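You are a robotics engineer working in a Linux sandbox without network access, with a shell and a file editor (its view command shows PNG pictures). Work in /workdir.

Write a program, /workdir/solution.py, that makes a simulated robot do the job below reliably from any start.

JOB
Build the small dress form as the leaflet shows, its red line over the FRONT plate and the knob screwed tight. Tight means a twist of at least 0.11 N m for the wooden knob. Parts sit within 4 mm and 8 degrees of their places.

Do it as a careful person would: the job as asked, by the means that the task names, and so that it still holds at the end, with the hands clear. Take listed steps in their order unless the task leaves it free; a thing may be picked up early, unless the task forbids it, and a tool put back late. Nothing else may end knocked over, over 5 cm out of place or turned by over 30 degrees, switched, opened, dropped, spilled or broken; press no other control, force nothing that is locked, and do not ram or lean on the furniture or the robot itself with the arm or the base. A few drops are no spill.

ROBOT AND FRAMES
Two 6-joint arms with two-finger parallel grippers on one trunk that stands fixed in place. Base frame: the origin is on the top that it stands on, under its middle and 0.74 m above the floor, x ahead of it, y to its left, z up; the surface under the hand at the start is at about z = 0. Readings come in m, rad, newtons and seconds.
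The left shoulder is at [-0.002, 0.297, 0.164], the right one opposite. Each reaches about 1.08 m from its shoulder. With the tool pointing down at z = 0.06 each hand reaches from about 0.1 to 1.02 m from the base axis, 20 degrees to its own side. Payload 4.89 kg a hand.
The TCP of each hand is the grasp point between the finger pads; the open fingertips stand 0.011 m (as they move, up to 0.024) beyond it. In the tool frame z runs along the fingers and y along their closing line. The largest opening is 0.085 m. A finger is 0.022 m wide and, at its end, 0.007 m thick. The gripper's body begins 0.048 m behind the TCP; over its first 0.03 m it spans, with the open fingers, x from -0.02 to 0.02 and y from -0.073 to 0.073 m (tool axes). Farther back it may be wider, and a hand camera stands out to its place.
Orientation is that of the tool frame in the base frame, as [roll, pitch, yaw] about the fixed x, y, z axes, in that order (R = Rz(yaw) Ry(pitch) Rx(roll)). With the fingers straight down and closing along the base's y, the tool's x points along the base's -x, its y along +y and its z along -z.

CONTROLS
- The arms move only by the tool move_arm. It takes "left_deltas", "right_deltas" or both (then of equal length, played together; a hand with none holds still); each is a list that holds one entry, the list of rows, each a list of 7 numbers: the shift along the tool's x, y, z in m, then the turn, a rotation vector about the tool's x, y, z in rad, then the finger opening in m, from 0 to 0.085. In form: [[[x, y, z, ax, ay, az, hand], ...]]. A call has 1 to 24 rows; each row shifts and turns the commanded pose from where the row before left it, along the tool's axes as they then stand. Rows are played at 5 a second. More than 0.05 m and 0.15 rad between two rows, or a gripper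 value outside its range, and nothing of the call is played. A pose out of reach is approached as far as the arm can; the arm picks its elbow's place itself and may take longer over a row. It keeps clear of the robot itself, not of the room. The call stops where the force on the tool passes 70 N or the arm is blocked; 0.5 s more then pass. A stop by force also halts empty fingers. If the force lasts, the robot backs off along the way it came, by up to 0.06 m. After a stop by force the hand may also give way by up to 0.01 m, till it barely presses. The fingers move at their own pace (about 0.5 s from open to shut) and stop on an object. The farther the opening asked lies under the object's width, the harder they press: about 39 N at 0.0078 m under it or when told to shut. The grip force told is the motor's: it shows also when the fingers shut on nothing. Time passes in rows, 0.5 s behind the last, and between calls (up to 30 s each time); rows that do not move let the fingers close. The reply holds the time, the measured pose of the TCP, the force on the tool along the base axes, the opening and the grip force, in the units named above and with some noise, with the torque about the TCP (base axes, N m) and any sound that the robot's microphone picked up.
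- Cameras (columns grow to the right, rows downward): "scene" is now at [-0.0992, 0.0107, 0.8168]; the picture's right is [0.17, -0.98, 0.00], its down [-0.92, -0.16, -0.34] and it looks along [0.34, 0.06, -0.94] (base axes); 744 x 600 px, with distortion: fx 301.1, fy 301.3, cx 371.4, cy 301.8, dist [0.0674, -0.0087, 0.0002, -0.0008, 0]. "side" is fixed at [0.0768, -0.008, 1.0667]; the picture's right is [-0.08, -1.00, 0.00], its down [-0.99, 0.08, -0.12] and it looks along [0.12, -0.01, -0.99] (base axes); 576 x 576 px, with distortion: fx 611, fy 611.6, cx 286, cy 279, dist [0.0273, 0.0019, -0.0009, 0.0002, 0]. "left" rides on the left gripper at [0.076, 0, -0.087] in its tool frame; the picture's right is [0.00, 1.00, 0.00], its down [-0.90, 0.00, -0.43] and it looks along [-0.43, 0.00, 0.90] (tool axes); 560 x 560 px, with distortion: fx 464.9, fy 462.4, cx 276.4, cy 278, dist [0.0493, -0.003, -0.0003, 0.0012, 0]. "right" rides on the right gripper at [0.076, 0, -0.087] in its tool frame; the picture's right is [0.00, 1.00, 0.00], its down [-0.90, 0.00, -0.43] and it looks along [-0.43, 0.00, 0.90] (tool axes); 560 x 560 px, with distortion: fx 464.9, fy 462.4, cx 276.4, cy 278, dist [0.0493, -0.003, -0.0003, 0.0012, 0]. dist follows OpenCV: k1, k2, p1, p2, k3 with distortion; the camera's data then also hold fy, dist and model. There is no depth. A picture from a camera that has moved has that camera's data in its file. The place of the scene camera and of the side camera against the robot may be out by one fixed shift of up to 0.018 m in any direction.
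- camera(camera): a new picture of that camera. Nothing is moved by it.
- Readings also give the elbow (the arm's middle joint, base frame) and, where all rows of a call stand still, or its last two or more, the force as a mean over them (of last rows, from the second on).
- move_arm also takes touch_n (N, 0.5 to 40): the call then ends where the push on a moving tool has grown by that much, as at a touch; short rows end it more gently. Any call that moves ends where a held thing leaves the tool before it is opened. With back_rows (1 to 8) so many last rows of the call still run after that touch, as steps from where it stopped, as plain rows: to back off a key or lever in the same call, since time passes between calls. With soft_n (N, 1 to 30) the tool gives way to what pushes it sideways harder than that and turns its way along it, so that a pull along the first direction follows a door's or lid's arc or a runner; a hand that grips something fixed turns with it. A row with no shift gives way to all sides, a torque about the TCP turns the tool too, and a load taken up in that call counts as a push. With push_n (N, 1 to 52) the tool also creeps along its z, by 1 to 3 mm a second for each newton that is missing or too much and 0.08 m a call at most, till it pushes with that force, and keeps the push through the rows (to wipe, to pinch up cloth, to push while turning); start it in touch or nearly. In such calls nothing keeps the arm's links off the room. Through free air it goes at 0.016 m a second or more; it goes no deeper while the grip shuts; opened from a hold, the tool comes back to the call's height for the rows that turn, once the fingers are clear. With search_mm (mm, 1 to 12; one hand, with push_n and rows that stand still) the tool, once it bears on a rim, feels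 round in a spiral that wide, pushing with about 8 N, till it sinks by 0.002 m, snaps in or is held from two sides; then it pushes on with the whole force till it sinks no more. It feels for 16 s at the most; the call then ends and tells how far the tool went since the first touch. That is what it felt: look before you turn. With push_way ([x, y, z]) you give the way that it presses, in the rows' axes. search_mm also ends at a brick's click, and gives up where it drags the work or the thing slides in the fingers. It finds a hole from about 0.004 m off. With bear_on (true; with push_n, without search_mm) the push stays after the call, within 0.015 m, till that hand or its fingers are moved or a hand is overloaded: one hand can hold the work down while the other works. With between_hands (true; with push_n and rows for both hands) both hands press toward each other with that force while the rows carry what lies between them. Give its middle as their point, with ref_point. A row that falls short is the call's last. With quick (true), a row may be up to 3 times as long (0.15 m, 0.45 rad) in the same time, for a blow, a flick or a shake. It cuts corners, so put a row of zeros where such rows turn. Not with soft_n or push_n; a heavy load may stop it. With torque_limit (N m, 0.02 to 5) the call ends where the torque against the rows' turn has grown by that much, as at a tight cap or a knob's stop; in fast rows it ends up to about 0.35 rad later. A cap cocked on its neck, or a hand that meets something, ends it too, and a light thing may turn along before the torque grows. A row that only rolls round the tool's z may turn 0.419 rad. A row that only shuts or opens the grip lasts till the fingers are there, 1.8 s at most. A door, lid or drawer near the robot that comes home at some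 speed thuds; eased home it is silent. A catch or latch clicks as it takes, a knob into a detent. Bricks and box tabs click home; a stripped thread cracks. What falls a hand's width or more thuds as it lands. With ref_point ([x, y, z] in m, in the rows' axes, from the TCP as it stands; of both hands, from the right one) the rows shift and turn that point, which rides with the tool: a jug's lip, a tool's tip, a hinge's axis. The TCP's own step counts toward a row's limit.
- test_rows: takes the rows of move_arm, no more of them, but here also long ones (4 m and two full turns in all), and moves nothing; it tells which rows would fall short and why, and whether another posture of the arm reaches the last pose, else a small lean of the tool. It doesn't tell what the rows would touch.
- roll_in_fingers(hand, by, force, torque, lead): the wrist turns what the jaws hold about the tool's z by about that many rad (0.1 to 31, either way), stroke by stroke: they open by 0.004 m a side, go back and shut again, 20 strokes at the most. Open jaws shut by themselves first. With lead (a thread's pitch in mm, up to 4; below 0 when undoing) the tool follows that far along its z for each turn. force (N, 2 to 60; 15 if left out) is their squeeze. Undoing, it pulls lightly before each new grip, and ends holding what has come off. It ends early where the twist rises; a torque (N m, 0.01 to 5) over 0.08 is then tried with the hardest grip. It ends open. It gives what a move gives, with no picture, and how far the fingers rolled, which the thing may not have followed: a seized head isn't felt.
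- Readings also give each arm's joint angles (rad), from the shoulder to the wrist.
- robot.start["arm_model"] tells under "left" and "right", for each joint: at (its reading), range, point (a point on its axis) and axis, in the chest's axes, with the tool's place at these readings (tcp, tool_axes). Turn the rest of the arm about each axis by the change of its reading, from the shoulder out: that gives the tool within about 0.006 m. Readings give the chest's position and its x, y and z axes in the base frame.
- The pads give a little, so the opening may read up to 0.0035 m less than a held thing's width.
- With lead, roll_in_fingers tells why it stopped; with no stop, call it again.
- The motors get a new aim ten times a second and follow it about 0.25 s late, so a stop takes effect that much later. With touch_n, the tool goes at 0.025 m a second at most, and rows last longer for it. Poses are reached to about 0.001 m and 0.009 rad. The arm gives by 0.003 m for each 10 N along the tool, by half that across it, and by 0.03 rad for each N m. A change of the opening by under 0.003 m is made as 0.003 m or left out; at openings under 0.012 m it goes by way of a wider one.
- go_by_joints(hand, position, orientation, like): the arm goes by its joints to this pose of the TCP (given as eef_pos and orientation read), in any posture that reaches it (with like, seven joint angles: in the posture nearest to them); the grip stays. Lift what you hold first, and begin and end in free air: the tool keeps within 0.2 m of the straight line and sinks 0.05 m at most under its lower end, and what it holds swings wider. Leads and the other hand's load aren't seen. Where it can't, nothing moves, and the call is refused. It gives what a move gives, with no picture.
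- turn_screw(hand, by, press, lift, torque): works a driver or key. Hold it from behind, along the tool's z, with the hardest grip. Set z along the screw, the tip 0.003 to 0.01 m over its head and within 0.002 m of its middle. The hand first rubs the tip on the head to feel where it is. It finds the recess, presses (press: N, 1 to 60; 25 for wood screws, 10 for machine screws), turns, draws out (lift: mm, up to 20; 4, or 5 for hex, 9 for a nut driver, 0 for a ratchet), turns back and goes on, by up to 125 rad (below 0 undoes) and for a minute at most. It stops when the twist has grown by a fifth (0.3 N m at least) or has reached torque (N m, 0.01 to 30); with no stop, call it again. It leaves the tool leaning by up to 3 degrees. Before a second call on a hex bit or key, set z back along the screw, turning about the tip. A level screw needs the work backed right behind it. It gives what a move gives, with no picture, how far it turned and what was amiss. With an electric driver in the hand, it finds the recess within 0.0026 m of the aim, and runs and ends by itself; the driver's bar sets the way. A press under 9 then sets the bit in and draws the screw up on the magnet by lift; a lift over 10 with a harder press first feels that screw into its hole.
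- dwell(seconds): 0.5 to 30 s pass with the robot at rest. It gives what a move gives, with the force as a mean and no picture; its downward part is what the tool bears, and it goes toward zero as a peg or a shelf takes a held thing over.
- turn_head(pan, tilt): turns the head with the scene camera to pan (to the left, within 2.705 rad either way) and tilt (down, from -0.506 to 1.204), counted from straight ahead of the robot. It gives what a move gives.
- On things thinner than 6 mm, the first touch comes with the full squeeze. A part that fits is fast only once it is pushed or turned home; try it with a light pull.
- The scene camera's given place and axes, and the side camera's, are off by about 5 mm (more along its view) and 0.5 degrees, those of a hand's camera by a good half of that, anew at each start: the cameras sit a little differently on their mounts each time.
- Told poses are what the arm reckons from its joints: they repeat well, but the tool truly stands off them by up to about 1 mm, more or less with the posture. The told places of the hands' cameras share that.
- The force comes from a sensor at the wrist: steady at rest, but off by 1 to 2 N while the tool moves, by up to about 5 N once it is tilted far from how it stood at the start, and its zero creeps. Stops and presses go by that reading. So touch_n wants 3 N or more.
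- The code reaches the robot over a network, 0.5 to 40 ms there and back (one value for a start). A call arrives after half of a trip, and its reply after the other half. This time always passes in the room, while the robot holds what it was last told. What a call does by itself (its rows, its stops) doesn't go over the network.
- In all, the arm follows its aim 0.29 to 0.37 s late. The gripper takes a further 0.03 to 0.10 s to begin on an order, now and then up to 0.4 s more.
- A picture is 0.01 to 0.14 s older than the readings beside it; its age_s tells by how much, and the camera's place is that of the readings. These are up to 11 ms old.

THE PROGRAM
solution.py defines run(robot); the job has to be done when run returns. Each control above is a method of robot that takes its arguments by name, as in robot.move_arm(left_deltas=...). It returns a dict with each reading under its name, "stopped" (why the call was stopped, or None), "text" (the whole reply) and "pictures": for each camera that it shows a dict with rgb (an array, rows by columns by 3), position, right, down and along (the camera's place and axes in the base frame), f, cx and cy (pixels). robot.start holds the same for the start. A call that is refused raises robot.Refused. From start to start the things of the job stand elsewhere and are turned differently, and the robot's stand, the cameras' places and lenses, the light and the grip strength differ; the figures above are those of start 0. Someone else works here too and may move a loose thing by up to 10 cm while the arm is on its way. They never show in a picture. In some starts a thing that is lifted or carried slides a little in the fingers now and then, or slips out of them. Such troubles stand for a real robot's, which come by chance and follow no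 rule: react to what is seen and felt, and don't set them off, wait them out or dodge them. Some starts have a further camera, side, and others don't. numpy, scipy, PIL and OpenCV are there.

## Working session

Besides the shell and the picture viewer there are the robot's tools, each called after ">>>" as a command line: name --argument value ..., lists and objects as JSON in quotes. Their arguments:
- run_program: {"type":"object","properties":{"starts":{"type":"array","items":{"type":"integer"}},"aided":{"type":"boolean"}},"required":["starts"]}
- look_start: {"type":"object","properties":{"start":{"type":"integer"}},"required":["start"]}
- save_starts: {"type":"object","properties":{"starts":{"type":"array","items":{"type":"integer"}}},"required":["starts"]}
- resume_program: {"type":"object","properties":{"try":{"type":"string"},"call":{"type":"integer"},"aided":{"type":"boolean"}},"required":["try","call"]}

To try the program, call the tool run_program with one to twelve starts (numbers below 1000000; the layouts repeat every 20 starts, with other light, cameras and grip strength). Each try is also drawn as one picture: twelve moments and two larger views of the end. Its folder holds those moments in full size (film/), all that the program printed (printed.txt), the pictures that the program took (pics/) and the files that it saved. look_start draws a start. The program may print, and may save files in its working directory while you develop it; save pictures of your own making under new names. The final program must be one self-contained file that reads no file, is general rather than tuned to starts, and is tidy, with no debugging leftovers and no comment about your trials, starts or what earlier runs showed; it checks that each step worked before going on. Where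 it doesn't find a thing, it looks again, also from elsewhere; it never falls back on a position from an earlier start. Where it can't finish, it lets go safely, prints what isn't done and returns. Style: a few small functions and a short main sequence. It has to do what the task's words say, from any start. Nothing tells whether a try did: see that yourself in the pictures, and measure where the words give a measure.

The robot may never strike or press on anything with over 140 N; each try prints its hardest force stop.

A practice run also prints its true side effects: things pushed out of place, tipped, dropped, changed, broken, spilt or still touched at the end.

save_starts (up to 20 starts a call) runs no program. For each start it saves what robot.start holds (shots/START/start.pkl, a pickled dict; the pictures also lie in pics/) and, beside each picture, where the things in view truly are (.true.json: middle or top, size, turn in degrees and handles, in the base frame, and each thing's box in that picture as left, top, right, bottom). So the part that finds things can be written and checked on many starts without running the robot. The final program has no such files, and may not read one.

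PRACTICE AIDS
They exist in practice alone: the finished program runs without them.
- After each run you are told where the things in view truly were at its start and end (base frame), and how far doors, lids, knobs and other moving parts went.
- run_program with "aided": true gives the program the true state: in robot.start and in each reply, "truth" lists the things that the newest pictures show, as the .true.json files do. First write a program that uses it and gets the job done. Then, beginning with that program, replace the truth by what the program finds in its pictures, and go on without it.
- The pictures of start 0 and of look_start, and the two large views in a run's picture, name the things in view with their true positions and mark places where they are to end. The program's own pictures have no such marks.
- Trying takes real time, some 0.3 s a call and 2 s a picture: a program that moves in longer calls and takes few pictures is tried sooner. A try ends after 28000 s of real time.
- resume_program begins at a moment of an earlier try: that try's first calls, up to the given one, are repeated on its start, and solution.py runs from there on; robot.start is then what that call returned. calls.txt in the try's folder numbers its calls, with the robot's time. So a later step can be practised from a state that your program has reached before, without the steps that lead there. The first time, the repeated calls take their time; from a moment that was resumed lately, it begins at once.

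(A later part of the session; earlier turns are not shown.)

```bash
cd /workdir; cat solution.py | sed -n 1,420p
```

```text
"""Builds the small dress form: pole, dish, column, hip, waist, bust, neck plate, knob and the two arms.

Every thing is found by fitting the outline of its shape to pictures from a hand camera. Poses are 4 x 4 matrices;
a thing's own frame has z up and its front toward -y. One hand works at a time while the other is parked.
"""
from dataclasses import dataclass
from functools import cache

import cv2
import numpy as np
from numpy.linalg import inv, norm
from scipy.spatial import cKDTree
from scipy.spatial.transform import Rotation

MM = 0.001
PI = np.pi
UP = np.array([0.0, 0.0, 1.0])


class Mishap(Exception):
    """A step did not go as planned."""


class Defeat(Exception):
    """The job can't be finished."""


# ------------------------------------------------------------------------------------------------------------ poses

def shift(x=0.0, y=0.0, z=0.0):
    offset = np.stack(np.broadcast_arrays(x, y, z), -1)
    pose = np.zeros(offset.shape[:-1] + (4, 4)) + np.eye(4)
    pose[..., :3, 3] = offset
    return pose


def turn(axis, angle):
    i, j = {"x": (1, 2), "y": (2, 0), "z": (0, 1)}[axis]
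    pose = np.zeros(np.shape(angle) + (4, 4)) + np.eye(4)
    pose[..., i, i] = pose[..., j, j] = np.cos(angle)
    pose[..., j, i], pose[..., i, j] = np.sin(angle), -np.sin(angle)
    return pose


def from_twist(twist):
    """The pose for a shift followed by a rotation vector."""
    pose = shift(*twist.T[:3])
    pose[..., :3, :3] = Rotation.from_rotvec(twist[..., 3:]).as_matrix()
    return pose


def to_twist(pose):
    return np.r_[pose[:3, 3], Rotation.from_matrix(pose[:3, :3]).as_rotvec()]


def between(start, end, step, angle=0.12):
    """Poses along the straight way from start to end, the end included."""
    twist = to_twist(inv(start) @ end)
    count = max(1, int(np.ceil(max(norm(twist[:3]) / step, norm(twist[3:]) / angle))))
    return [start @ from_twist(twist * (k + 1) / count) for k in range(count)]


def placed(pose, points):
    return points @ pose[:3, :3].T + pose[:3, 3]


def placed_in_each(poses, points):
    return points @ poses[:, :3, :3].transpose(0, 2, 1) + poses[:, None, :3, 3]


def unit(vectors):
    return vectors / (norm(vectors, axis=-1, keepdims=True) + 1e-12)


# ---------------------------------------------------------------------------------------- shapes, measures in mm

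@dataclass(eq=False)
class Shape:
    edges: np.ndarray       # both ends and the normals of the two faces that meet there
    sharp: np.ndarray       # edges that show even where they are no outline
    faces: np.ndarray       # triangles

    def __add__(self, other):
        return Shape(*map(np.concatenate, zip(vars(self).values(), vars(other).values())))

    def moved(self, pose):
        edges = np.concatenate([placed(pose, self.edges[:, :2]), self.edges[:, 2:] @ pose[:3, :3].T], 1)
        return Shape(edges, self.sharp, placed(pose, self.faces))


def ring(a, z, b=None, y=0.0, power=2.0, count=32):
    angle = (np.arange(count) + 0.5) * 2 * PI / count
    c, s = np.cos(angle), np.sin(angle)
    size = (abs(c) ** power + abs(s) ** power) ** (-1 / power)
    return np.c_[a * size * c, y + (b or a) * size * s, z + 0 * angle] * MM


def oblong(a, z, b=None, x=0.0, y=0.0):
    return (np.array([[1, 1, 0], [-1, 1, 0], [-1, -1, 0], [1, -1, 0]]) * [a, b or a, 0] + [x, y, z]) * MM


def loft(*rings):
    """The closed body through rings that are listed from the bottom outward and up."""
    a = np.array([0 * rings[0] + rings[0].mean(0), *rings, 0 * rings[0] + rings[-1].mean(0)])
    b = np.roll(a, -1, 1)
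    n = unit(np.cross(b[1:] - a[:-1], a[1:] - b[:-1]))
    edges = np.r_[np.stack([a[1:-1], b[1:-1], n[:-1], n[1:]], 2),
                  np.stack([a[1:-2], a[2:-1], n[1:-1], np.roll(n[1:-1], 1, 1)], 2)].reshape(-1, 4, 3)
    faces = np.r_[np.stack([a[1:-1], b[1:-1], b[2:]], 2), np.stack([a[:-2], b[1:-1], a[1:-1]], 2)]
    return Shape(edges, (edges[:, 2] * edges[:, 3]).sum(1) < 0.72, faces.reshape(-1, 3, 3))


def turned(*profile, count=32):
    return loft(*[ring(radius, z, count=count) for radius, z in profile])


def padded(*profile, chest=()):
    rings = [ring(a, z, b, y, 2.4 if a > 15 else 2) for a, b, y, z in profile]
    for points, swell in zip(rings, chest):
        points[:, 1] -= swell * MM * (points[:, 1] < 0) * np.exp(-((abs(points[:, 0]) / MM - 15) / 9) ** 2)
    return loft(*rings)


def block(a, b, bottom, top, x=0.0, y=0.0):
    return loft(oblong(a, bottom, b, x, y), oblong(a, top, b, x, y))


def mark(outline, normal=UP):
    """A closed line on a flat face."""
    edges = np.stack([outline, np.roll(outline, -1, 0), 0 * outline + normal, 0 * outline + normal], 1)
    return Shape(edges, np.ones(len(edges), bool), np.zeros((0, 3, 3)))


def bore(bottom, top):
    return mark(oblong(5.3, top)) + mark(oblong(5.3, bottom), -UP)


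def bracket(x, y, top):
    return block(4.3, 8.8, top - 14, top, x, y) + mark(oblong(1.8, top, 6.3, x, y))


def box(a, b, bottom, top, x=0.0, y=0.0, lean=0.0):
    """A solid to keep clear of: its pose and half sizes. With b = 0 it is a cylinder."""
    middle = shift(x * MM, y * MM, (bottom + top) / 2 * MM)
    return middle @ turn("x", lean), np.array([a, b, (top - bottom) / 2]) * MM


SHAPES = {
    "leaflet": loft(oblong(210, 0, 96.5), oblong(210, 267, 1, y=54)),
    "stand board": block(105, 100, 0, 8) + block(11.9, 11.9, 8, 33.6, -68.2, 62),
    "body board": block(105, 100, 0, 8) + block(5.8, 38.9, 8, 134, 56.4, 53.2)
    + bracket(66.7, 28.3, 134) + bracket(66.7, 78.3, 134),
    "foot": turned((60, 0), (60, 7.1), (56.7, 10.6), (20, 13.2), count=48) + block(9.8, 9.8, 13.2, 37)
    + mark(oblong(5.15, 37)) + mark(oblong(16.3, 13.2, 5.4, y=-47.6)),
    "pole": loft(oblong(4, 0), oblong(5, 2), oblong(5, 233), oblong(4, 235)) + turned((4, 235), (4, 244.3), (3, 246)),
    "dish": turned((20, 0), (28.1, 3), (29.1, 14.1), (27.1, 14.1), (26.1, 6.1), (20, 5.1)) + bore(0, 5.1),
    "column": turned((14, 0), (14, 3.9), (11.1, 7), (13.4, 13), (13.7, 21), (13.4, 29), (11.1, 35), (14, 38.1),
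                     (14, 42)) + bore(0, 42),
    "hip": padded((42.3, 25.8, 0.9, 0), (43.2, 27, 1.3, 12), (42.6, 26.8, 1.6, 24), (38.8, 24.8, 1.1, 38),
                  (33.2, 21.9, 0, 50)) + bore(0, 50),
    "waist": padded((33.2, 21.9, 0, 0), (29.8, 20, 0, 8), (28.4, 19.6, 0, 14), (29.5, 20.1, 0, 20), (32.1, 21.4, 0, 28))
    + bore(0, 28),
    "bust": padded((32.2, 21.4, 0, 0), (34.9, 22.5, 0, 12), (36.5, 24, 0, 20), (37.5, 23, 0, 28), (38.4, 21, 0, 40),
                   (39.7, 16, 0.4, 50), (32.9, 14, 1, 57), (12.9, 13, 0, 64), (12.5, 12.5, 0, 76),
                   chest=(0, 3.5, 8.5, 7.5, 2))
    + bore(0, 76) + bracket(-42.7, 0, 48) + bracket(42.7, 0, 48),
    "neck plate": turned((14.4, 0), (15.05, 8.2), (13.1, 10)) + bore(0, 10),
    "knob": turned((10.9, 0), (10.9, 2.7), (10.3, 4.9), (13.2, 9.3), (13.6, 16), (13.4, 20), (11.5, 23.7), (5.8, 26.9),
                   (1, 28)),
    "arm": turned((5.1, -121), (6.9, -112), (8.4, -80), (9.45, -50), (10.6, -17), (9.6, -6.1), (6.05, 0), count=24)
    + block(4.6, 5.9, -8.3, -5.3, -12.6) + block(1.5, 5.9, -25, -8.3, -15.7),
}
SOLIDS = {
    "leaflet": [box(210, 4, -19, 285, y=-21, lean=-0.512), box(210, 4, -2, 268, y=74, lean=0.155),
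                box(210, 55, 0, 120, y=25), box(210, 72, 0, 55, y=7)],
    "stand board": [box(105, 100, 0, 8), box(12, 12, 8, 34, -68, 62), box(6, 6, 8, 30, 35, 45)]
    + [box(5, 5, 8, 22, x, y) for x, y in ((-68, -50), (0, -55), (66, -55))],
    "body board": [box(105, 100, 0, 8), box(6, 39, 8, 134, 56.4, 53.2)]
    + [box(5, 5, 8, 24, x, y) for x, y in ((-52, -52), (52, -52), (-48, 48))],
    "foot": [box(60, 0, 0, 13), box(10, 10, 13, 37)],
    "pole": [box(5, 5, 0, 246)],
    "dish": [box(29, 0, 0, 14)],
    "column": [box(14, 0, 0, 42)],
    "hip": [box(42, 27, 0, 38, y=1), box(34, 22, 38, 50)],
    "waist": [box(32, 22, 0, 28)],
    "bust": [box(36, 27, 0, 48, y=-3), box(47, 9, 34, 48), box(34, 14, 48, 60), box(13, 0, 60, 76)],
    "neck plate": [box(15, 0, 0, 10)],
    "knob": [box(13.6, 0, 0, 28)],
    "arm": [box(10.6, 0, -122, 0)],
}
ROOM = [box(3000, 3000, -999, 0), box(3000, 500, 0, 3000, y=-1100), box(500, 3000, 0, 3000, x=1190),
        box(210, 620, 615, 1000, x=625), box(65, 20, 510, 620, 625, 355), box(65, 20, 510, 620, 625, -355)]
MAST = [box(47, 0, 0, 100), box(103, 22, 98, 126, x=-28), box(100, 140, 790, 1010, x=-160),
        (shift(-0.083, 0, 0.46) @ turn("y", -0.22), np.array([0.018, 0.018, 0.36]))]
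MAST_FACES = (turned((42, 0), (42, 50), (25, 98)) + block(103, 22, 98, 126, x=-28)).faces
UNSEEN = [box(250, 600, 0, 268, x=450), box(150, 170, 0, 268, x=50)]
HANGING = shift(-15.7 * MM, 0, -15 * MM) @ turn("y", 0.062) @ shift(15.7 * MM, 0, 15 * MM)
PEGS = {"stand board": {"pole": (-68, 62, 8), "dish": (34.7, 45.1, 14), "column": (-68, -50, 8),
                        "neck plate": (0, -55, 8), "knob": (66, -55, 8)},
        "body board": {"hip": (-52, -52.5, 8), "waist": (52, -52, 8), "bust": (-48, 48.2, 8),
                       "first arm": (82.4, 78.3, 142.6), "second arm": (82.4, 28.3, 142.6)}}


def kind(name):
    return "arm" if name.endswith("arm") else name


def settled(name, pose):
    """How a part that is put in this pose comes to rest: an arm swings in on its hook."""
    return pose @ HANGING if kind(name) == "arm" else pose


def on_pegs(board):
    return {name: settled(name, shift(*np.multiply(place, MM))) for name, place in PEGS[board].items()}


def shape_of(name):
    """A thing goes by its name; a group of things by its shape."""
    return name if isinstance(name, Shape) else SHAPES[kind(name)]


@cache
def surface(name):
    ends = shape_of(name).edges[:, :2]
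    return np.concatenate([np.linspace(a, b, int(norm(b - a) / 0.002) + 2)[:-1] for a, b in ends])


def middle(name, pose):
    heights = surface(name)[:, 2]
    return placed(pose, UP * (heights.min() + heights.max()) / 2)


def resting(name, pose):
    """The part turned as in this pose, on the table with its middle over the origin."""
    return shift(*-middle(name, pose)[:2], -placed(pose, surface(name))[:, 2].min()) @ pose


def lying(name, tilt, roll):
    return resting(name, turn("x", np.radians(tilt)) @ turn("z", np.radians(roll)))


def on_its_side(name):
    """The ways in which a part lies still on its side."""
    rests = [lying(name, 90, roll) for roll in range(0, 360, 15)]
    heights = np.array([middle(name, rest)[2] for rest in rests])
    return [rest for rest, height in zip(rests, heights) if height < heights.min() + 0.003]


# ------------------------------------------------------------------------------------- the arms and their clearance

HANDS = ("right", "left")
MIRROR = {"right": np.eye(4), "left": np.diag([1.0, -1, 1, 1])}
SHOULDER = shift(0.06, -0.42, 0.164)
LIMITS = np.array([[-2.967, 2.967], [-1.658, 1.954], [0.035, 2.862], [-1.151, 4.764], [0.3, 2.84], [-3.054, 3.054]])
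PARKED = {"right": np.array([1.5, -0.08, 0.32, 0.24, 1.57, 0]), "left": np.array([1.4, -0.4, 0.9, 0.5, 1.57, 0])}
DOWN = turn("y", PI)
CAMERA_LEAN = 0.4433
CAMERA = shift(0.076, 0, -0.087) @ turn("y", -CAMERA_LEAN) @ turn("z", PI / 2)
WIDEST = 0.085


def link_poses(hand, joints):
    """The poses of the four links and of the tool, for each row of joint angles."""
    q = np.atleast_2d(joints).T
    links = [MIRROR[hand] @ SHOULDER @ turn("z", q[0])]
    links.append(links[-1] @ shift(0, 0.138, 0) @ turn("y", q[1]))
    links.append(links[-1] @ shift(0, -0.131, 0.425) @ turn("y", q[2]))
    links.append(links[-1] @ shift(0, 0.127, 0.392) @ turn("y", -q[3]))
    wrist = links[-1] @ shift(x=0.1) @ turn("x", PI / 2 - q[4]) @ turn("z", -q[5])
    return links + [wrist @ DOWN @ shift(z=0.242) @ MIRROR[hand]]


def joints_for(hand, tools, margin=(0.14, 0.14, 0.09, 0.14, 0.14, 0.14)):
    """Joint angles with the elbow up for each tool pose; nan where they do not keep the margin to their limits."""
    wrist = inv(SHOULDER) @ MIRROR[hand] @ np.reshape(tools, (-1, 4, 4)) @ MIRROR[hand] @ shift(z=-0.242) @ DOWN
    x, y, z = wrist[:, :3, 3].T
    with np.errstate(invalid="ignore"):
        pan = np.arctan2(y, x) - np.arcsin(0.134 / np.hypot(x, y))
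        w = turn("z", -pan) @ wrist
        pitch = np.arctan2(w[:, 0, 2], w[:, 2, 2])
        out, up = w[:, 0, 3] - 0.1 * np.cos(pitch), z + 0.1 * np.sin(pitch)
        elbow = np.arccos((out ** 2 + up ** 2 - 0.425 ** 2 - 0.392 ** 2) / (2 * 0.425 * 0.392))
        lift = np.arctan2(out, up) - np.arctan2(0.392 * np.sin(elbow), 0.425 + 0.392 * np.cos(elbow))
        q = np.c_[pan, lift, elbow, lift + elbow - pitch, np.arccos(-w[:, 1, 2]), -np.arctan2(w[:, 1, 0], w[:, 1, 1])]
        q = (q - LIMITS.mean(1) + PI) % (2 * PI) - PI + LIMITS.mean(1)
        q[~((q > LIMITS[:, 0] + margin) & (q < LIMITS[:, 1] - margin)).all(1)] = np.nan
    return q


def pointing(heading, tilt):
    """The tool pointing down, then tilted about its closing line; a tilt above zero raises the camera."""
    return turn("z", heading) @ turn("y", tilt) @ DOWN


def beads(start, end, radius, count):
    """A row of spheres: centres and radii."""
    return np.c_[np.linspace(start, end, count), np.zeros(count) + radius]


LINKS = [np.r_[beads((0, 0, -0.15), (0, 0, 0.015), np.linspace(0.083, 0.063, 5), 5),
               beads((0, 0.04, 0), (0, 0.15, 0), 0.064, 4)],
         np.r_[beads((0, 0, 0.05), (0, 0, 0.375), [0.06, 0.05] + [0.046] * 5 + [0.05, 0.06], 9),
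               beads((0, 0.012, 0.425), (0, -0.125, 0.425), 0.063, 5)],
         np.r_[beads((0, 0, 0.05), (0, 0, 0.36), [0.055] + [0.041] * 9, 10),
               beads((0, -0.018, 0.392), (0, 0.09, 0.392), 0.043, 5)],
         beads((-0.022, 0, 0), (0.07, 0, 0), 0.043, 5)]
BASE, UPPER_ARM, FOREARM, WRIST, HAND = slice(0, 5), slice(0, 16), slice(16, 36), slice(36, None), slice(46, None)
BERTHS = (slice(17, 24), 0.024), (slice(32, 38), 0.01)      # extra, for the housings at both ends of the forearm


def tip_reach(gap):
    """How far the fingertips stand beyond the TCP at this opening."""
    return 0.011 + 0.0572 * (np.sqrt(1 - ((gap / 2 - 0.0051) / 0.0572) ** 2) - 0.757)


@cache
def hand_beads(gap, leeway=0.0):
    """The wrist, the camera, the fingers and the casing on the back; the leeway thins the last two for close work."""
    tip, y = tip_reach(gap), gap / 2
    crank = np.arccos((y - 0.0055) / 0.0575) - 0.99
    knuckle, follower = np.array([0, 0.0306 + 0.0317 * np.cos(crank), 0.0317 * np.sin(crank) - 0.0835]), (0, y, tip)
    finger = np.concatenate(
        [beads((x, y + 0.0035, tip - 0.004), (x, y + 0.0035, tip - 0.032), 0.0035, 5) for x in (-0.007, 0, 0.007)]
        + [beads((-0.0095, y + 0.002, tip - 0.0015), (0.0095, y + 0.002, tip - 0.0015), 0.0015, 2)]
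        + [beads((x, 0.013, -0.0775), np.add(follower, (x, 0.008, -0.044)), 0.008, 4) for x in (-0.011, 0.011)]
        + [beads(knuckle, np.add(follower, (0, 0.025, -0.051)), 0.0075, 5), beads((0, 0.04, -0.08), knuckle, 0.008, 2),
           beads(np.add(follower, (0, 0.009, -0.02)), np.add(follower, (0, 0.016, -0.042)), 0.007, 3)])
    casing = np.concatenate([beads((-0.049, -0.01, z), (-0.049, 0.01, z), 0.005, 3) for z in (-0.087, -0.102, -0.117)])
    slim = np.r_[finger, finger * [1, -1, 1, 1], casing] - [0, 0, 0, leeway]
    return np.r_[beads((0, 0, -0.265), (0, 0, -0.115), np.linspace(0.043, 0.039, 7), 7),
                 beads((0, -0.018, -0.068), (0, 0.018, -0.068), 0.021, 3),
                 beads((0, -0.012, -0.09), (0, 0.012, -0.09), 0.03, 2),
                 beads((0.04, 0, -0.115), (0.066, 0, -0.108), 0.01, 3),
                 beads((0.083, -0.004, -0.102), (0.083, 0.004, -0.102), 0.021, 2), slim]


def part_beads(name, pose):
    rows = []
    for place, (a, b, c) in SOLIDS[kind(name)]:
        radius = min(a, b or a, c, 0.012)
        spans = [np.linspace(radius - s, s - radius, int(s / radius + 0.99)) for s in (a, b or a, c)]
        centres = np.stack(np.meshgrid(*spans), -1).reshape(-1, 3)
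        rows.append(np.c_[placed(pose @ place, centres), radius + 0 * centres[:, 0]])
    return np.concatenate(rows)


def arm_beads(hand, joints, on_tool):
    groups = LINKS + [on_tool]
    centres = [placed_in_each(poses, group[:, :3]) for poses, group in zip(link_poses(hand, joints), groups)]
    return np.concatenate(centres, 1), np.concatenate(groups)[:, 3]


def gap_to_solids(centres, radii, solids, enough=0.06):
    """For each set of beads the least gap to the solids."""
    least = np.full(len(centres), enough)
    low, high = centres.min(0) - (radii + enough)[:, None], centres.max(0) + (radii + enough)[:, None]
    for pose, (a, b, c) in solids:
        extent = abs(pose[:3, :3]) @ [a, b or a, c]
        near = ((low < pose[:3, 3] + extent) & (high > pose[:3, 3] - extent)).all(1)
        if near.any():
            x, y, z = abs(pose[:3, :3].T @ (centres[:, near].reshape(-1, 3) - pose[:3, 3]).T)
            out = np.array([x - a, y - b, z - c] if b else [np.hypot(x, y) - a, z - c])
            gaps = np.sqrt((np.maximum(out, 0) ** 2).sum(0)) + np.minimum(out.max(0), 0)
            least = np.minimum(least, (gaps.reshape(len(centres), -1) - radii[near]).min(1))
    return least


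def gap_to_beads(centres, radii, others, other_radii, enough=0.06):
    reach = (radii[:, None] + other_radii + enough)[..., None]
    near = (centres.min(0)[:, None] < others.max(0) + reach) & (centres.max(0)[:, None] > others.min(0) - reach)
    i, j = np.nonzero(near.all(-1))
    return (norm(centres[:, i] - others[:, j], axis=2) - radii[i] - other_radii[j]).min(1, initial=enough)


def stretch(joints):
    """How far the wrist stands out from the shoulder's axis; near it the arm may flip into another posture."""
    _, lift, elbow, wrist = joints.T[:4]
    return 0.425 * np.sin(lift) + 0.392 * np.sin(lift + elbow) + 0.1 * np.cos(lift + elbow - wrist)


def clearance(hand, joints, on_tool, solids, resting=PARKED):
    """For each row of joint angles the least gap to the solids, the room and the robot, the other arm resting."""
    joints = np.atleast_2d(joints)
    least, valid = np.full(len(joints), -1.0), ~np.isnan(joints).any(1)
    if valid.any():
        other = HANDS[1 - HANDS.index(hand)]
        c, r = arm_beads(hand, joints[valid], on_tool)
        moving = c[:, BASE.stop:], r[BASE.stop:]
        to_robot = [gap_to_beads(c, r, *arm_beads(other, resting[other], hand_beads(WIDEST))) - 0.024,
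                    gap_to_beads(c[:, WRIST], r[WRIST], c[:, UPPER_ARM], r[UPPER_ARM]) - 0.02,
                    gap_to_beads(c[:, HAND], r[HAND], c[:, FOREARM], r[FOREARM]) - 0.012,
                    gap_to_solids(*moving, MAST) - 0.008, stretch(joints[valid]) - 0.07]
        to_housings = [gap_to_solids(c[:, span], r[span], solids) - berth for span, berth in BERTHS]
        least[valid] = np.min(to_robot + to_housings + [gap_to_solids(*moving, ROOM + solids)], 0)
    return least


def joint_line(start, end, step=0.03):
    return np.linspace(start, end, int(abs(end - start).max() / step) + 2)


def find_way(is_free, start, end, tries=2500):
    """Joint angles to pass from start to end, by growing a random tree from each of them; None if there is no way."""
    rng = np.random.default_rng(0)
    low = np.maximum(np.minimum(start, end) - 0.8, LIMITS[:, 0] + 0.1)
    high = np.minimum(np.maximum(start, end) + 0.8, LIMITS[:, 1] - 0.1)

    def is_open(a, b):
        return is_free(joint_line(a, b, 0.2)) and is_free(joint_line(a, b))

    def grow(branches, goal, reach):
        branch = min(branches, key=lambda b: abs(b[-1] - goal) @ [3, 3, 2, 1, 1, 0.5])
        node = branch[-1] + (goal - branch[-1]) * min(1, reach / (abs(goal - branch[-1]).max() + 1e-9))
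        if is_open(branch[-1], node):
            branches.append(branch + [node])
            return True
        return False

    if is_open(start, end):
        return [start, end]
```

```bash
cd /workdir; python3 - <<'E'
import cv2,glob,numpy as np,os
fs=sorted(glob.glob('runs/050_start297/pics/*.png'))
fs=[f for f in fs if int(os.path.basename(f)[:3])>=436]
ims=[]
for f in fs:
    im=cv2.resize(cv2.imread(f),(200,200)); cv2.putText(im,os.path.basename(f)[:-4],(3,14),0,0.5,(0,255,255),1); ims.append(im)
while len(ims)%9: ims.append(0*ims[0])
cv2.imwrite('/tmp/m297.png',np.vstack([np.hstack(ims[i:i+9]) for i in range(0,len(ims),9)]))
print(len(fs))
E
for d in runs/050_*; do echo "$d grips: $(( $(grep -c dwell $d/calls.txt) ))"; done
```

```text
60
runs/050_start285 grips: 33
runs/050_start287 grips: 36
runs/050_start288 grips: 36
runs/050_start289 grips: 36
runs/050_start290 grips: 36
runs/050_start291 grips: 34
runs/050_start292 grips: 33
runs/050_start293 grips: 36
runs/050_start294 grips: 39
runs/050_start295 grips: 38
runs/050_start296 grips: 37
runs/050_start297 grips: 48
```

View /tmp/m297.png

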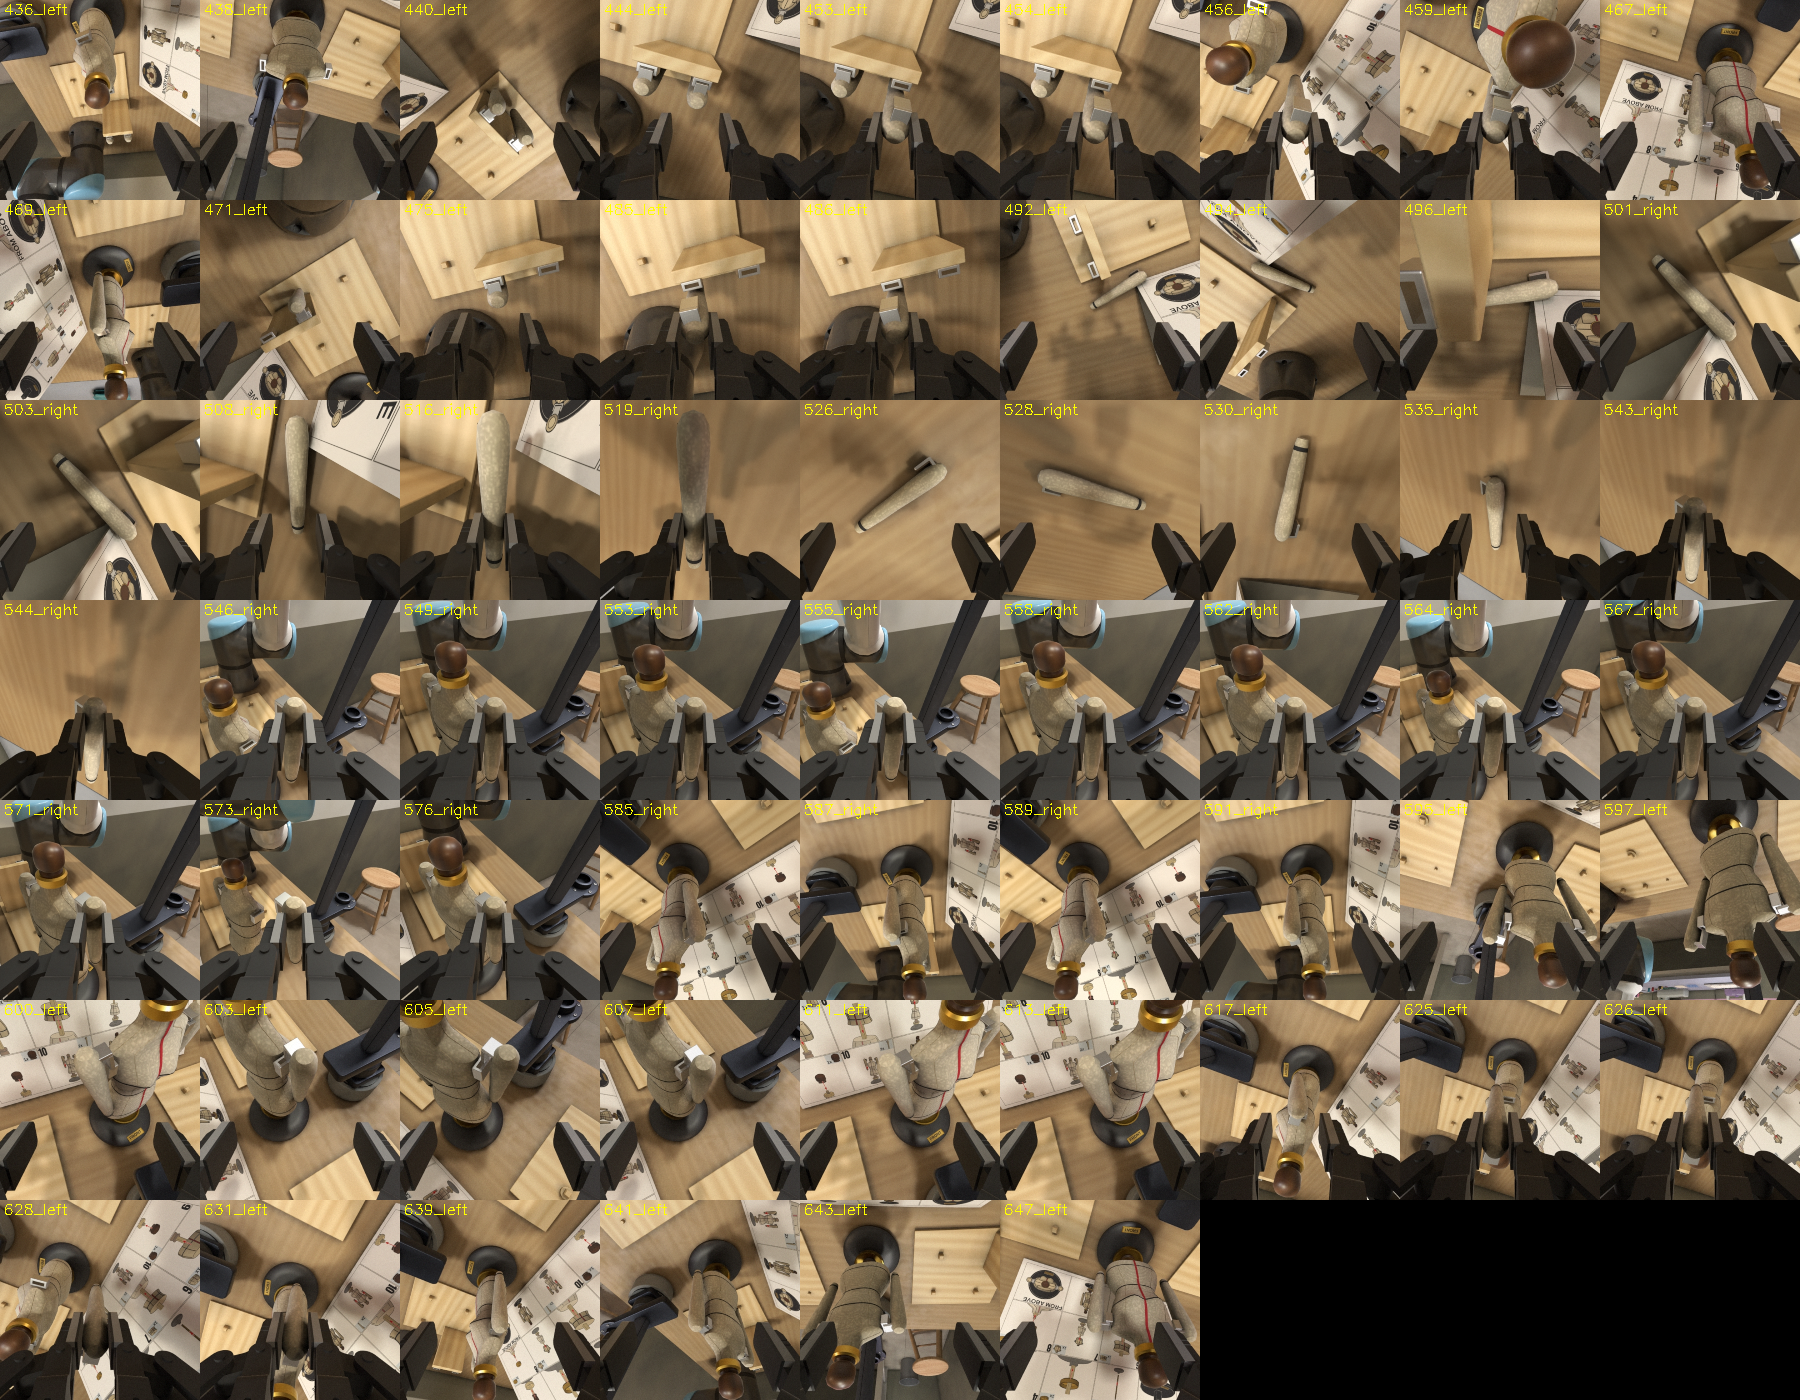

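```bash
cd /workdir; python3 - <<'E'
import cv2,glob,numpy as np,os
for s in [285,287,288,289,290,291,292,293,294,295,296,297]:
    fs=sorted(glob.glob(f'runs/050_start{s}/pics/*.png'))
    fs=[f for f in fs if int(os.path.basename(f)[:3])>=55 and (s!=297 or int(os.path.basename(f)[:3])<436)]
    ims=[]
    for f in fs:
        im=cv2.resize(cv2.imread(f),(150,150),interpolation=cv2.INTER_AREA); cv2.putText(im,os.path.basename(f)[:5],(3,14),0,0.5,(0,255,255),1); ims.append(im)
    while len(ims)%13: ims.append(0*ims[0])
    cv2.imwrite(f'/tmp/m{s}.jpg',np.vstack([np.hstack(ims[i:i+13]) for i in range(0,len(ims),13)]))
    print(s,len(fs),[l.split()[0] for l in open(f'runs/050_start{s}/calls.txt') if 'dwell' in l])
E
```

```text
285 95 ['50', '54', '56', '79', '83', '85', '114', '118', '120', '146', '150', '152', '175', '179', '181', '207', '211', '213', '244', '248', '250', '275', '279', '281', '305', '309', '311', '335', '340', '342', '366', '371', '373']
287 96 ['52', '56', '58', '82', '86', '88', '117', '121', '123', '149', '153', '155', '175', '179', '181', '213', '217', '219', '239', '243', '245', '272', '276', '278', '303', '307', '309', '334', '338', '340', '364', '369', '371', '394', '399', '401']
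288 103 ['67', '71', '73', '97', '101', '103', '130', '134', '136', '155', '159', '161', '191', '195', '197', '223', '227', '229', '258', '262', '264', '289', '293', '295', '319', '323', '325', '345', '349', '351', '376', '381', '383', '407', '412', '414']
289 96 ['51', '55', '57', '82', '86', '88', '114', '118', '120', '139', '143', '145', '173', '177', '179', '201', '205', '207', '235', '239', '241', '272', '276', '278', '302', '306', '308', '331', '335', '337', '361', '366', '368', '396', '401', '403']
290 102 ['54', '58', '60', '84', '88', '90', '121', '125', '127', '159', '163', '165', '185', '189', '191', '219', '223', '225', '248', '252', '254', '283', '287', '289', '313', '317', '319', '343', '347', '349', '373', '378', '380', '425', '430', '432']
291 106 ['68', '72', '74', '98', '102', '104', '139', '143', '145', '172', '176', '178', '198', '202', '204', '233', '237', '239', '268', '272', '274', '298', '302', '304', '328', '332', '334', '360', '378', '383', '385', '409', '414', '416']
292 93 ['50', '54', '56', '80', '84', '86', '114', '118', '120', '152', '156', '158', '178', '182', '184', '214', '218', '220', '258', '262', '264', '288', '292', '294', '318', '322', '324', '348', '353', '355', '378', '383', '385']
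293 96 ['52', '56', '58', '82', '86', '88', '115', '119', '121', '151', '155', '157', '180', '184', '186', '212', '216', '218', '245', '249', '251', '276', '280', '282', '306', '310', '312', '334', '338', '340', '365', '370', '372', '400', '405', '407']
294 108 ['53', '57', '59', '82', '86', '88', '122', '126', '128', '155', '159', '161', '181', '185', '187', '214', '218', '220', '246', '250', '252', '276', '280', '282', '303', '307', '309', '330', '334', '336', '360', '364', '366', '390', '395', '397', '421', '426', '428']
295 109 ['72', '76', '78', '103', '107', '109', '137', '141', '143', '146', '149', '169', '173', '175', '204', '208', '210', '230', '234', '236', '264', '268', '270', '304', '308', '310', '335', '339', '341', '367', '371', '373', '400', '405', '407', '431', '436', '438']
296 101 ['50', '54', '56', '79', '83', '85', '114', '118', '120', '152', '156', '158', '181', '185', '187', '214', '218', '220', '246', '250', '252', '281', '285', '287', '312', '316', '318', '343', '347', '349', '376', '393', '398', '400', '425', '430', '432']
297 85 ['50', '54', '56', '80', '84', '86', '114', '118', '120', '146', '150', '152', '172', '176', '178', '205', '209', '211', '239', '243', '245', '270', '274', '276', '303', '307', '309', '335', '339', '341', '366', '370', '372', '397', '402', '404', '428', '433', '435', '459', '463', '465', '485', '489', '491', '565', '569', '571']
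```

View /tmp/m295.jpg

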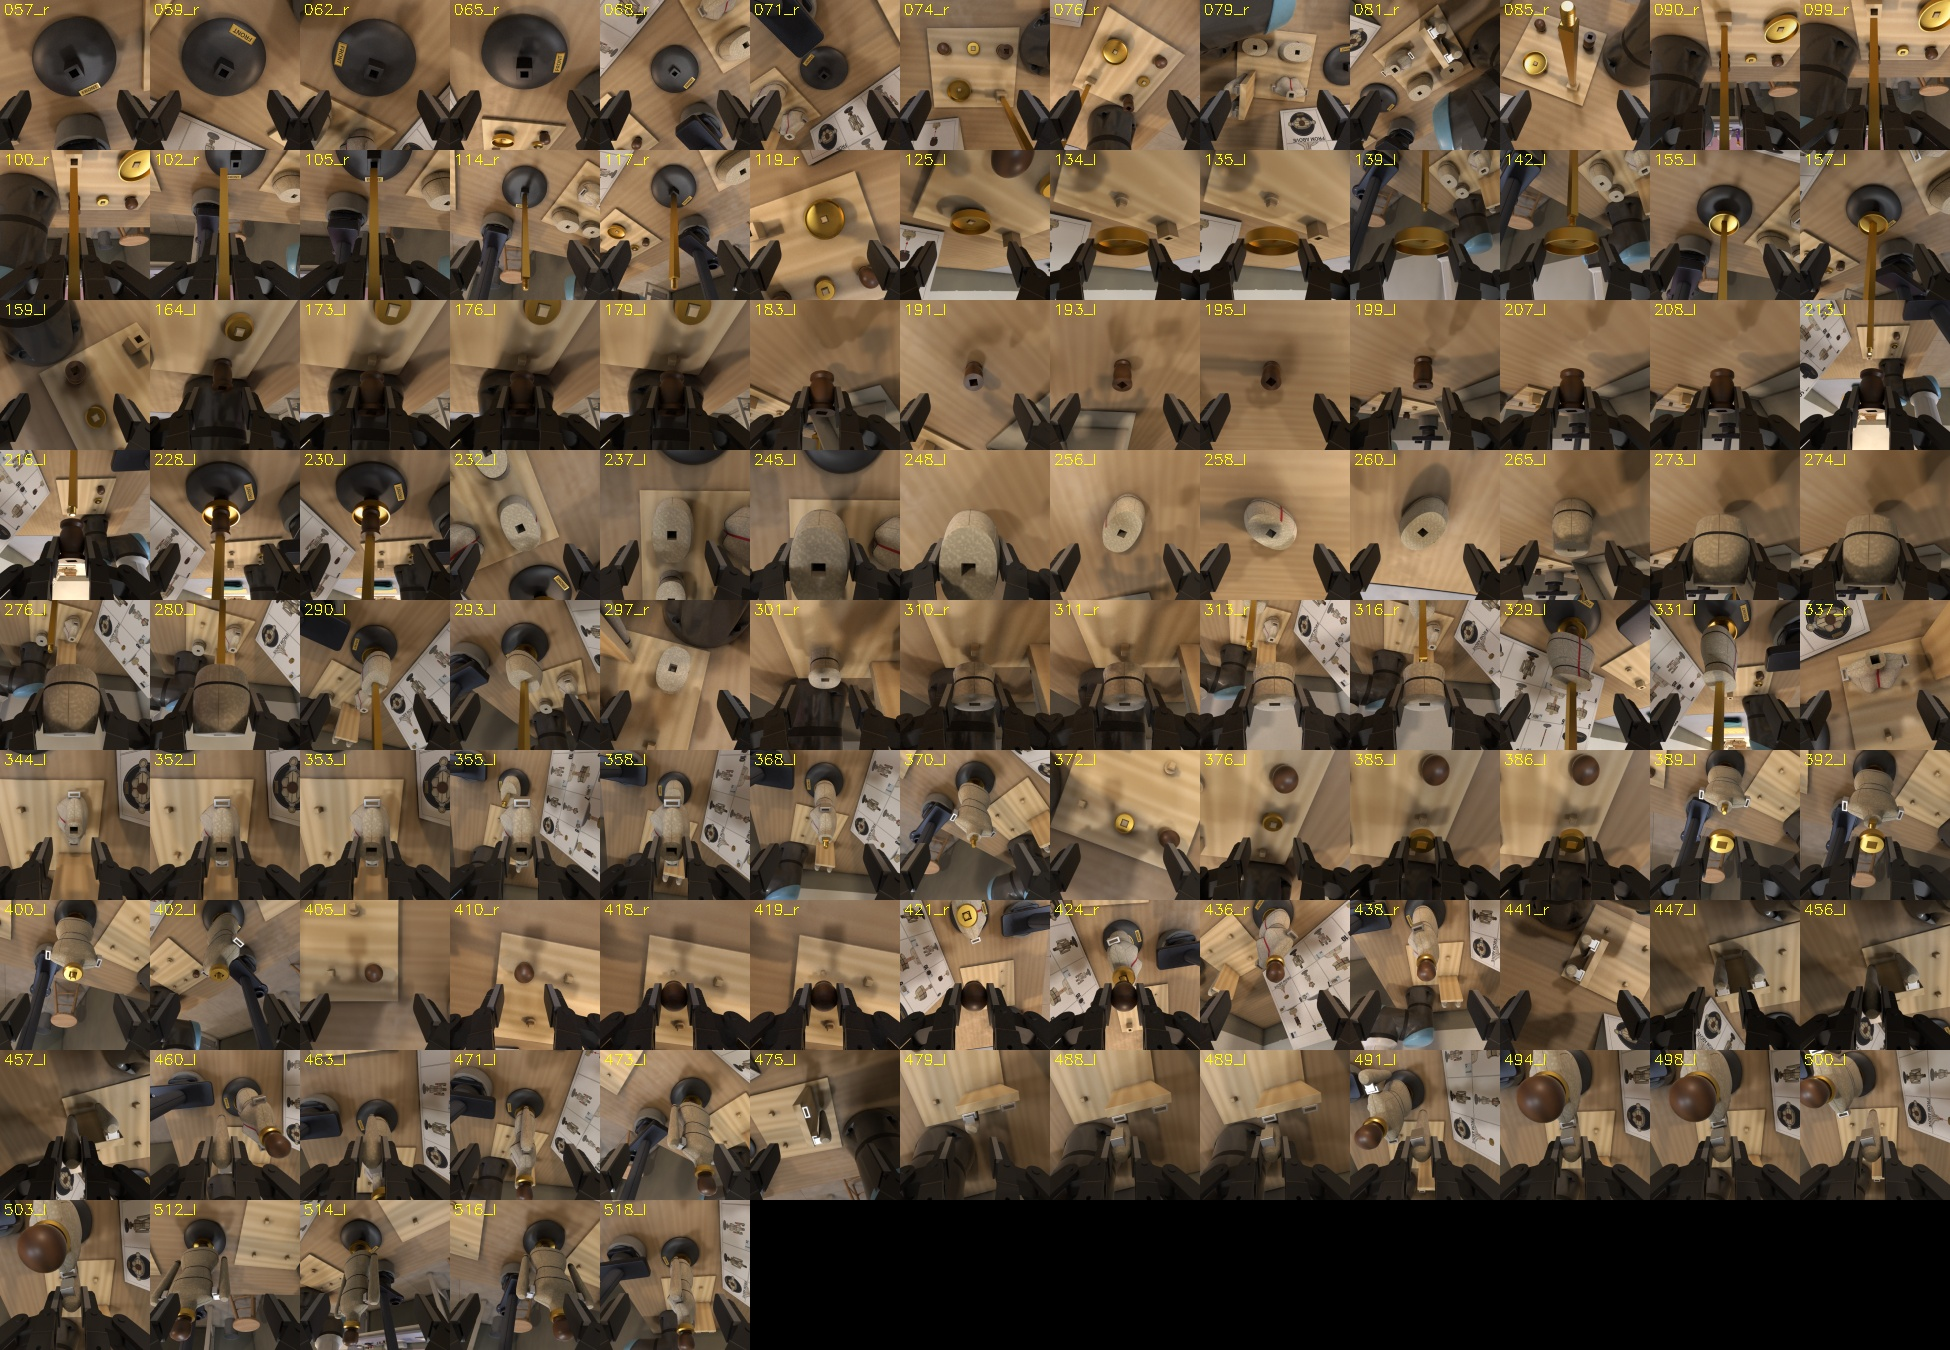

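View /tmp/m294.jpg

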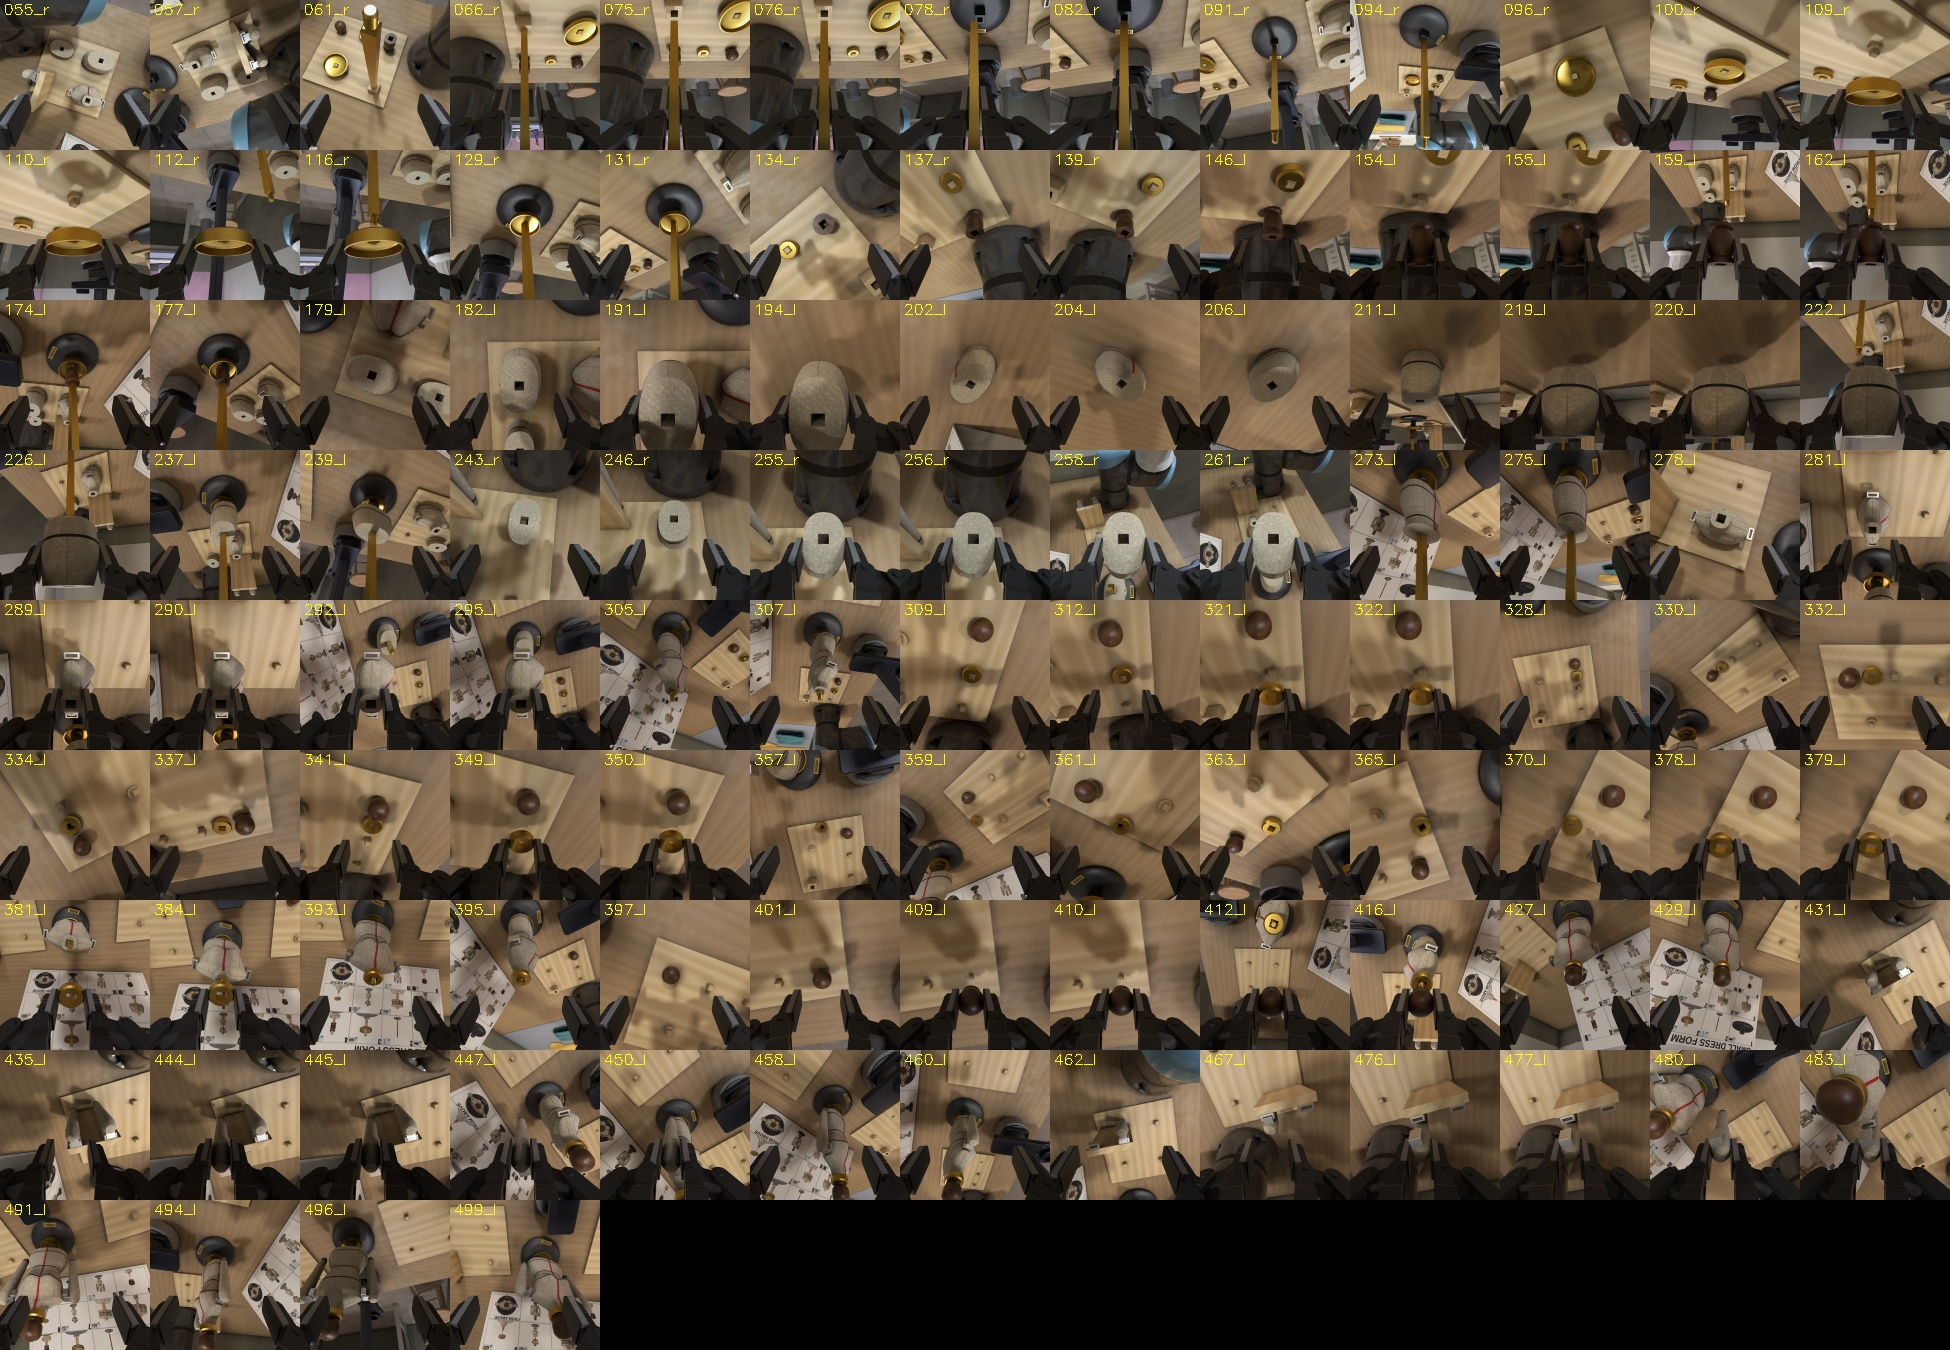

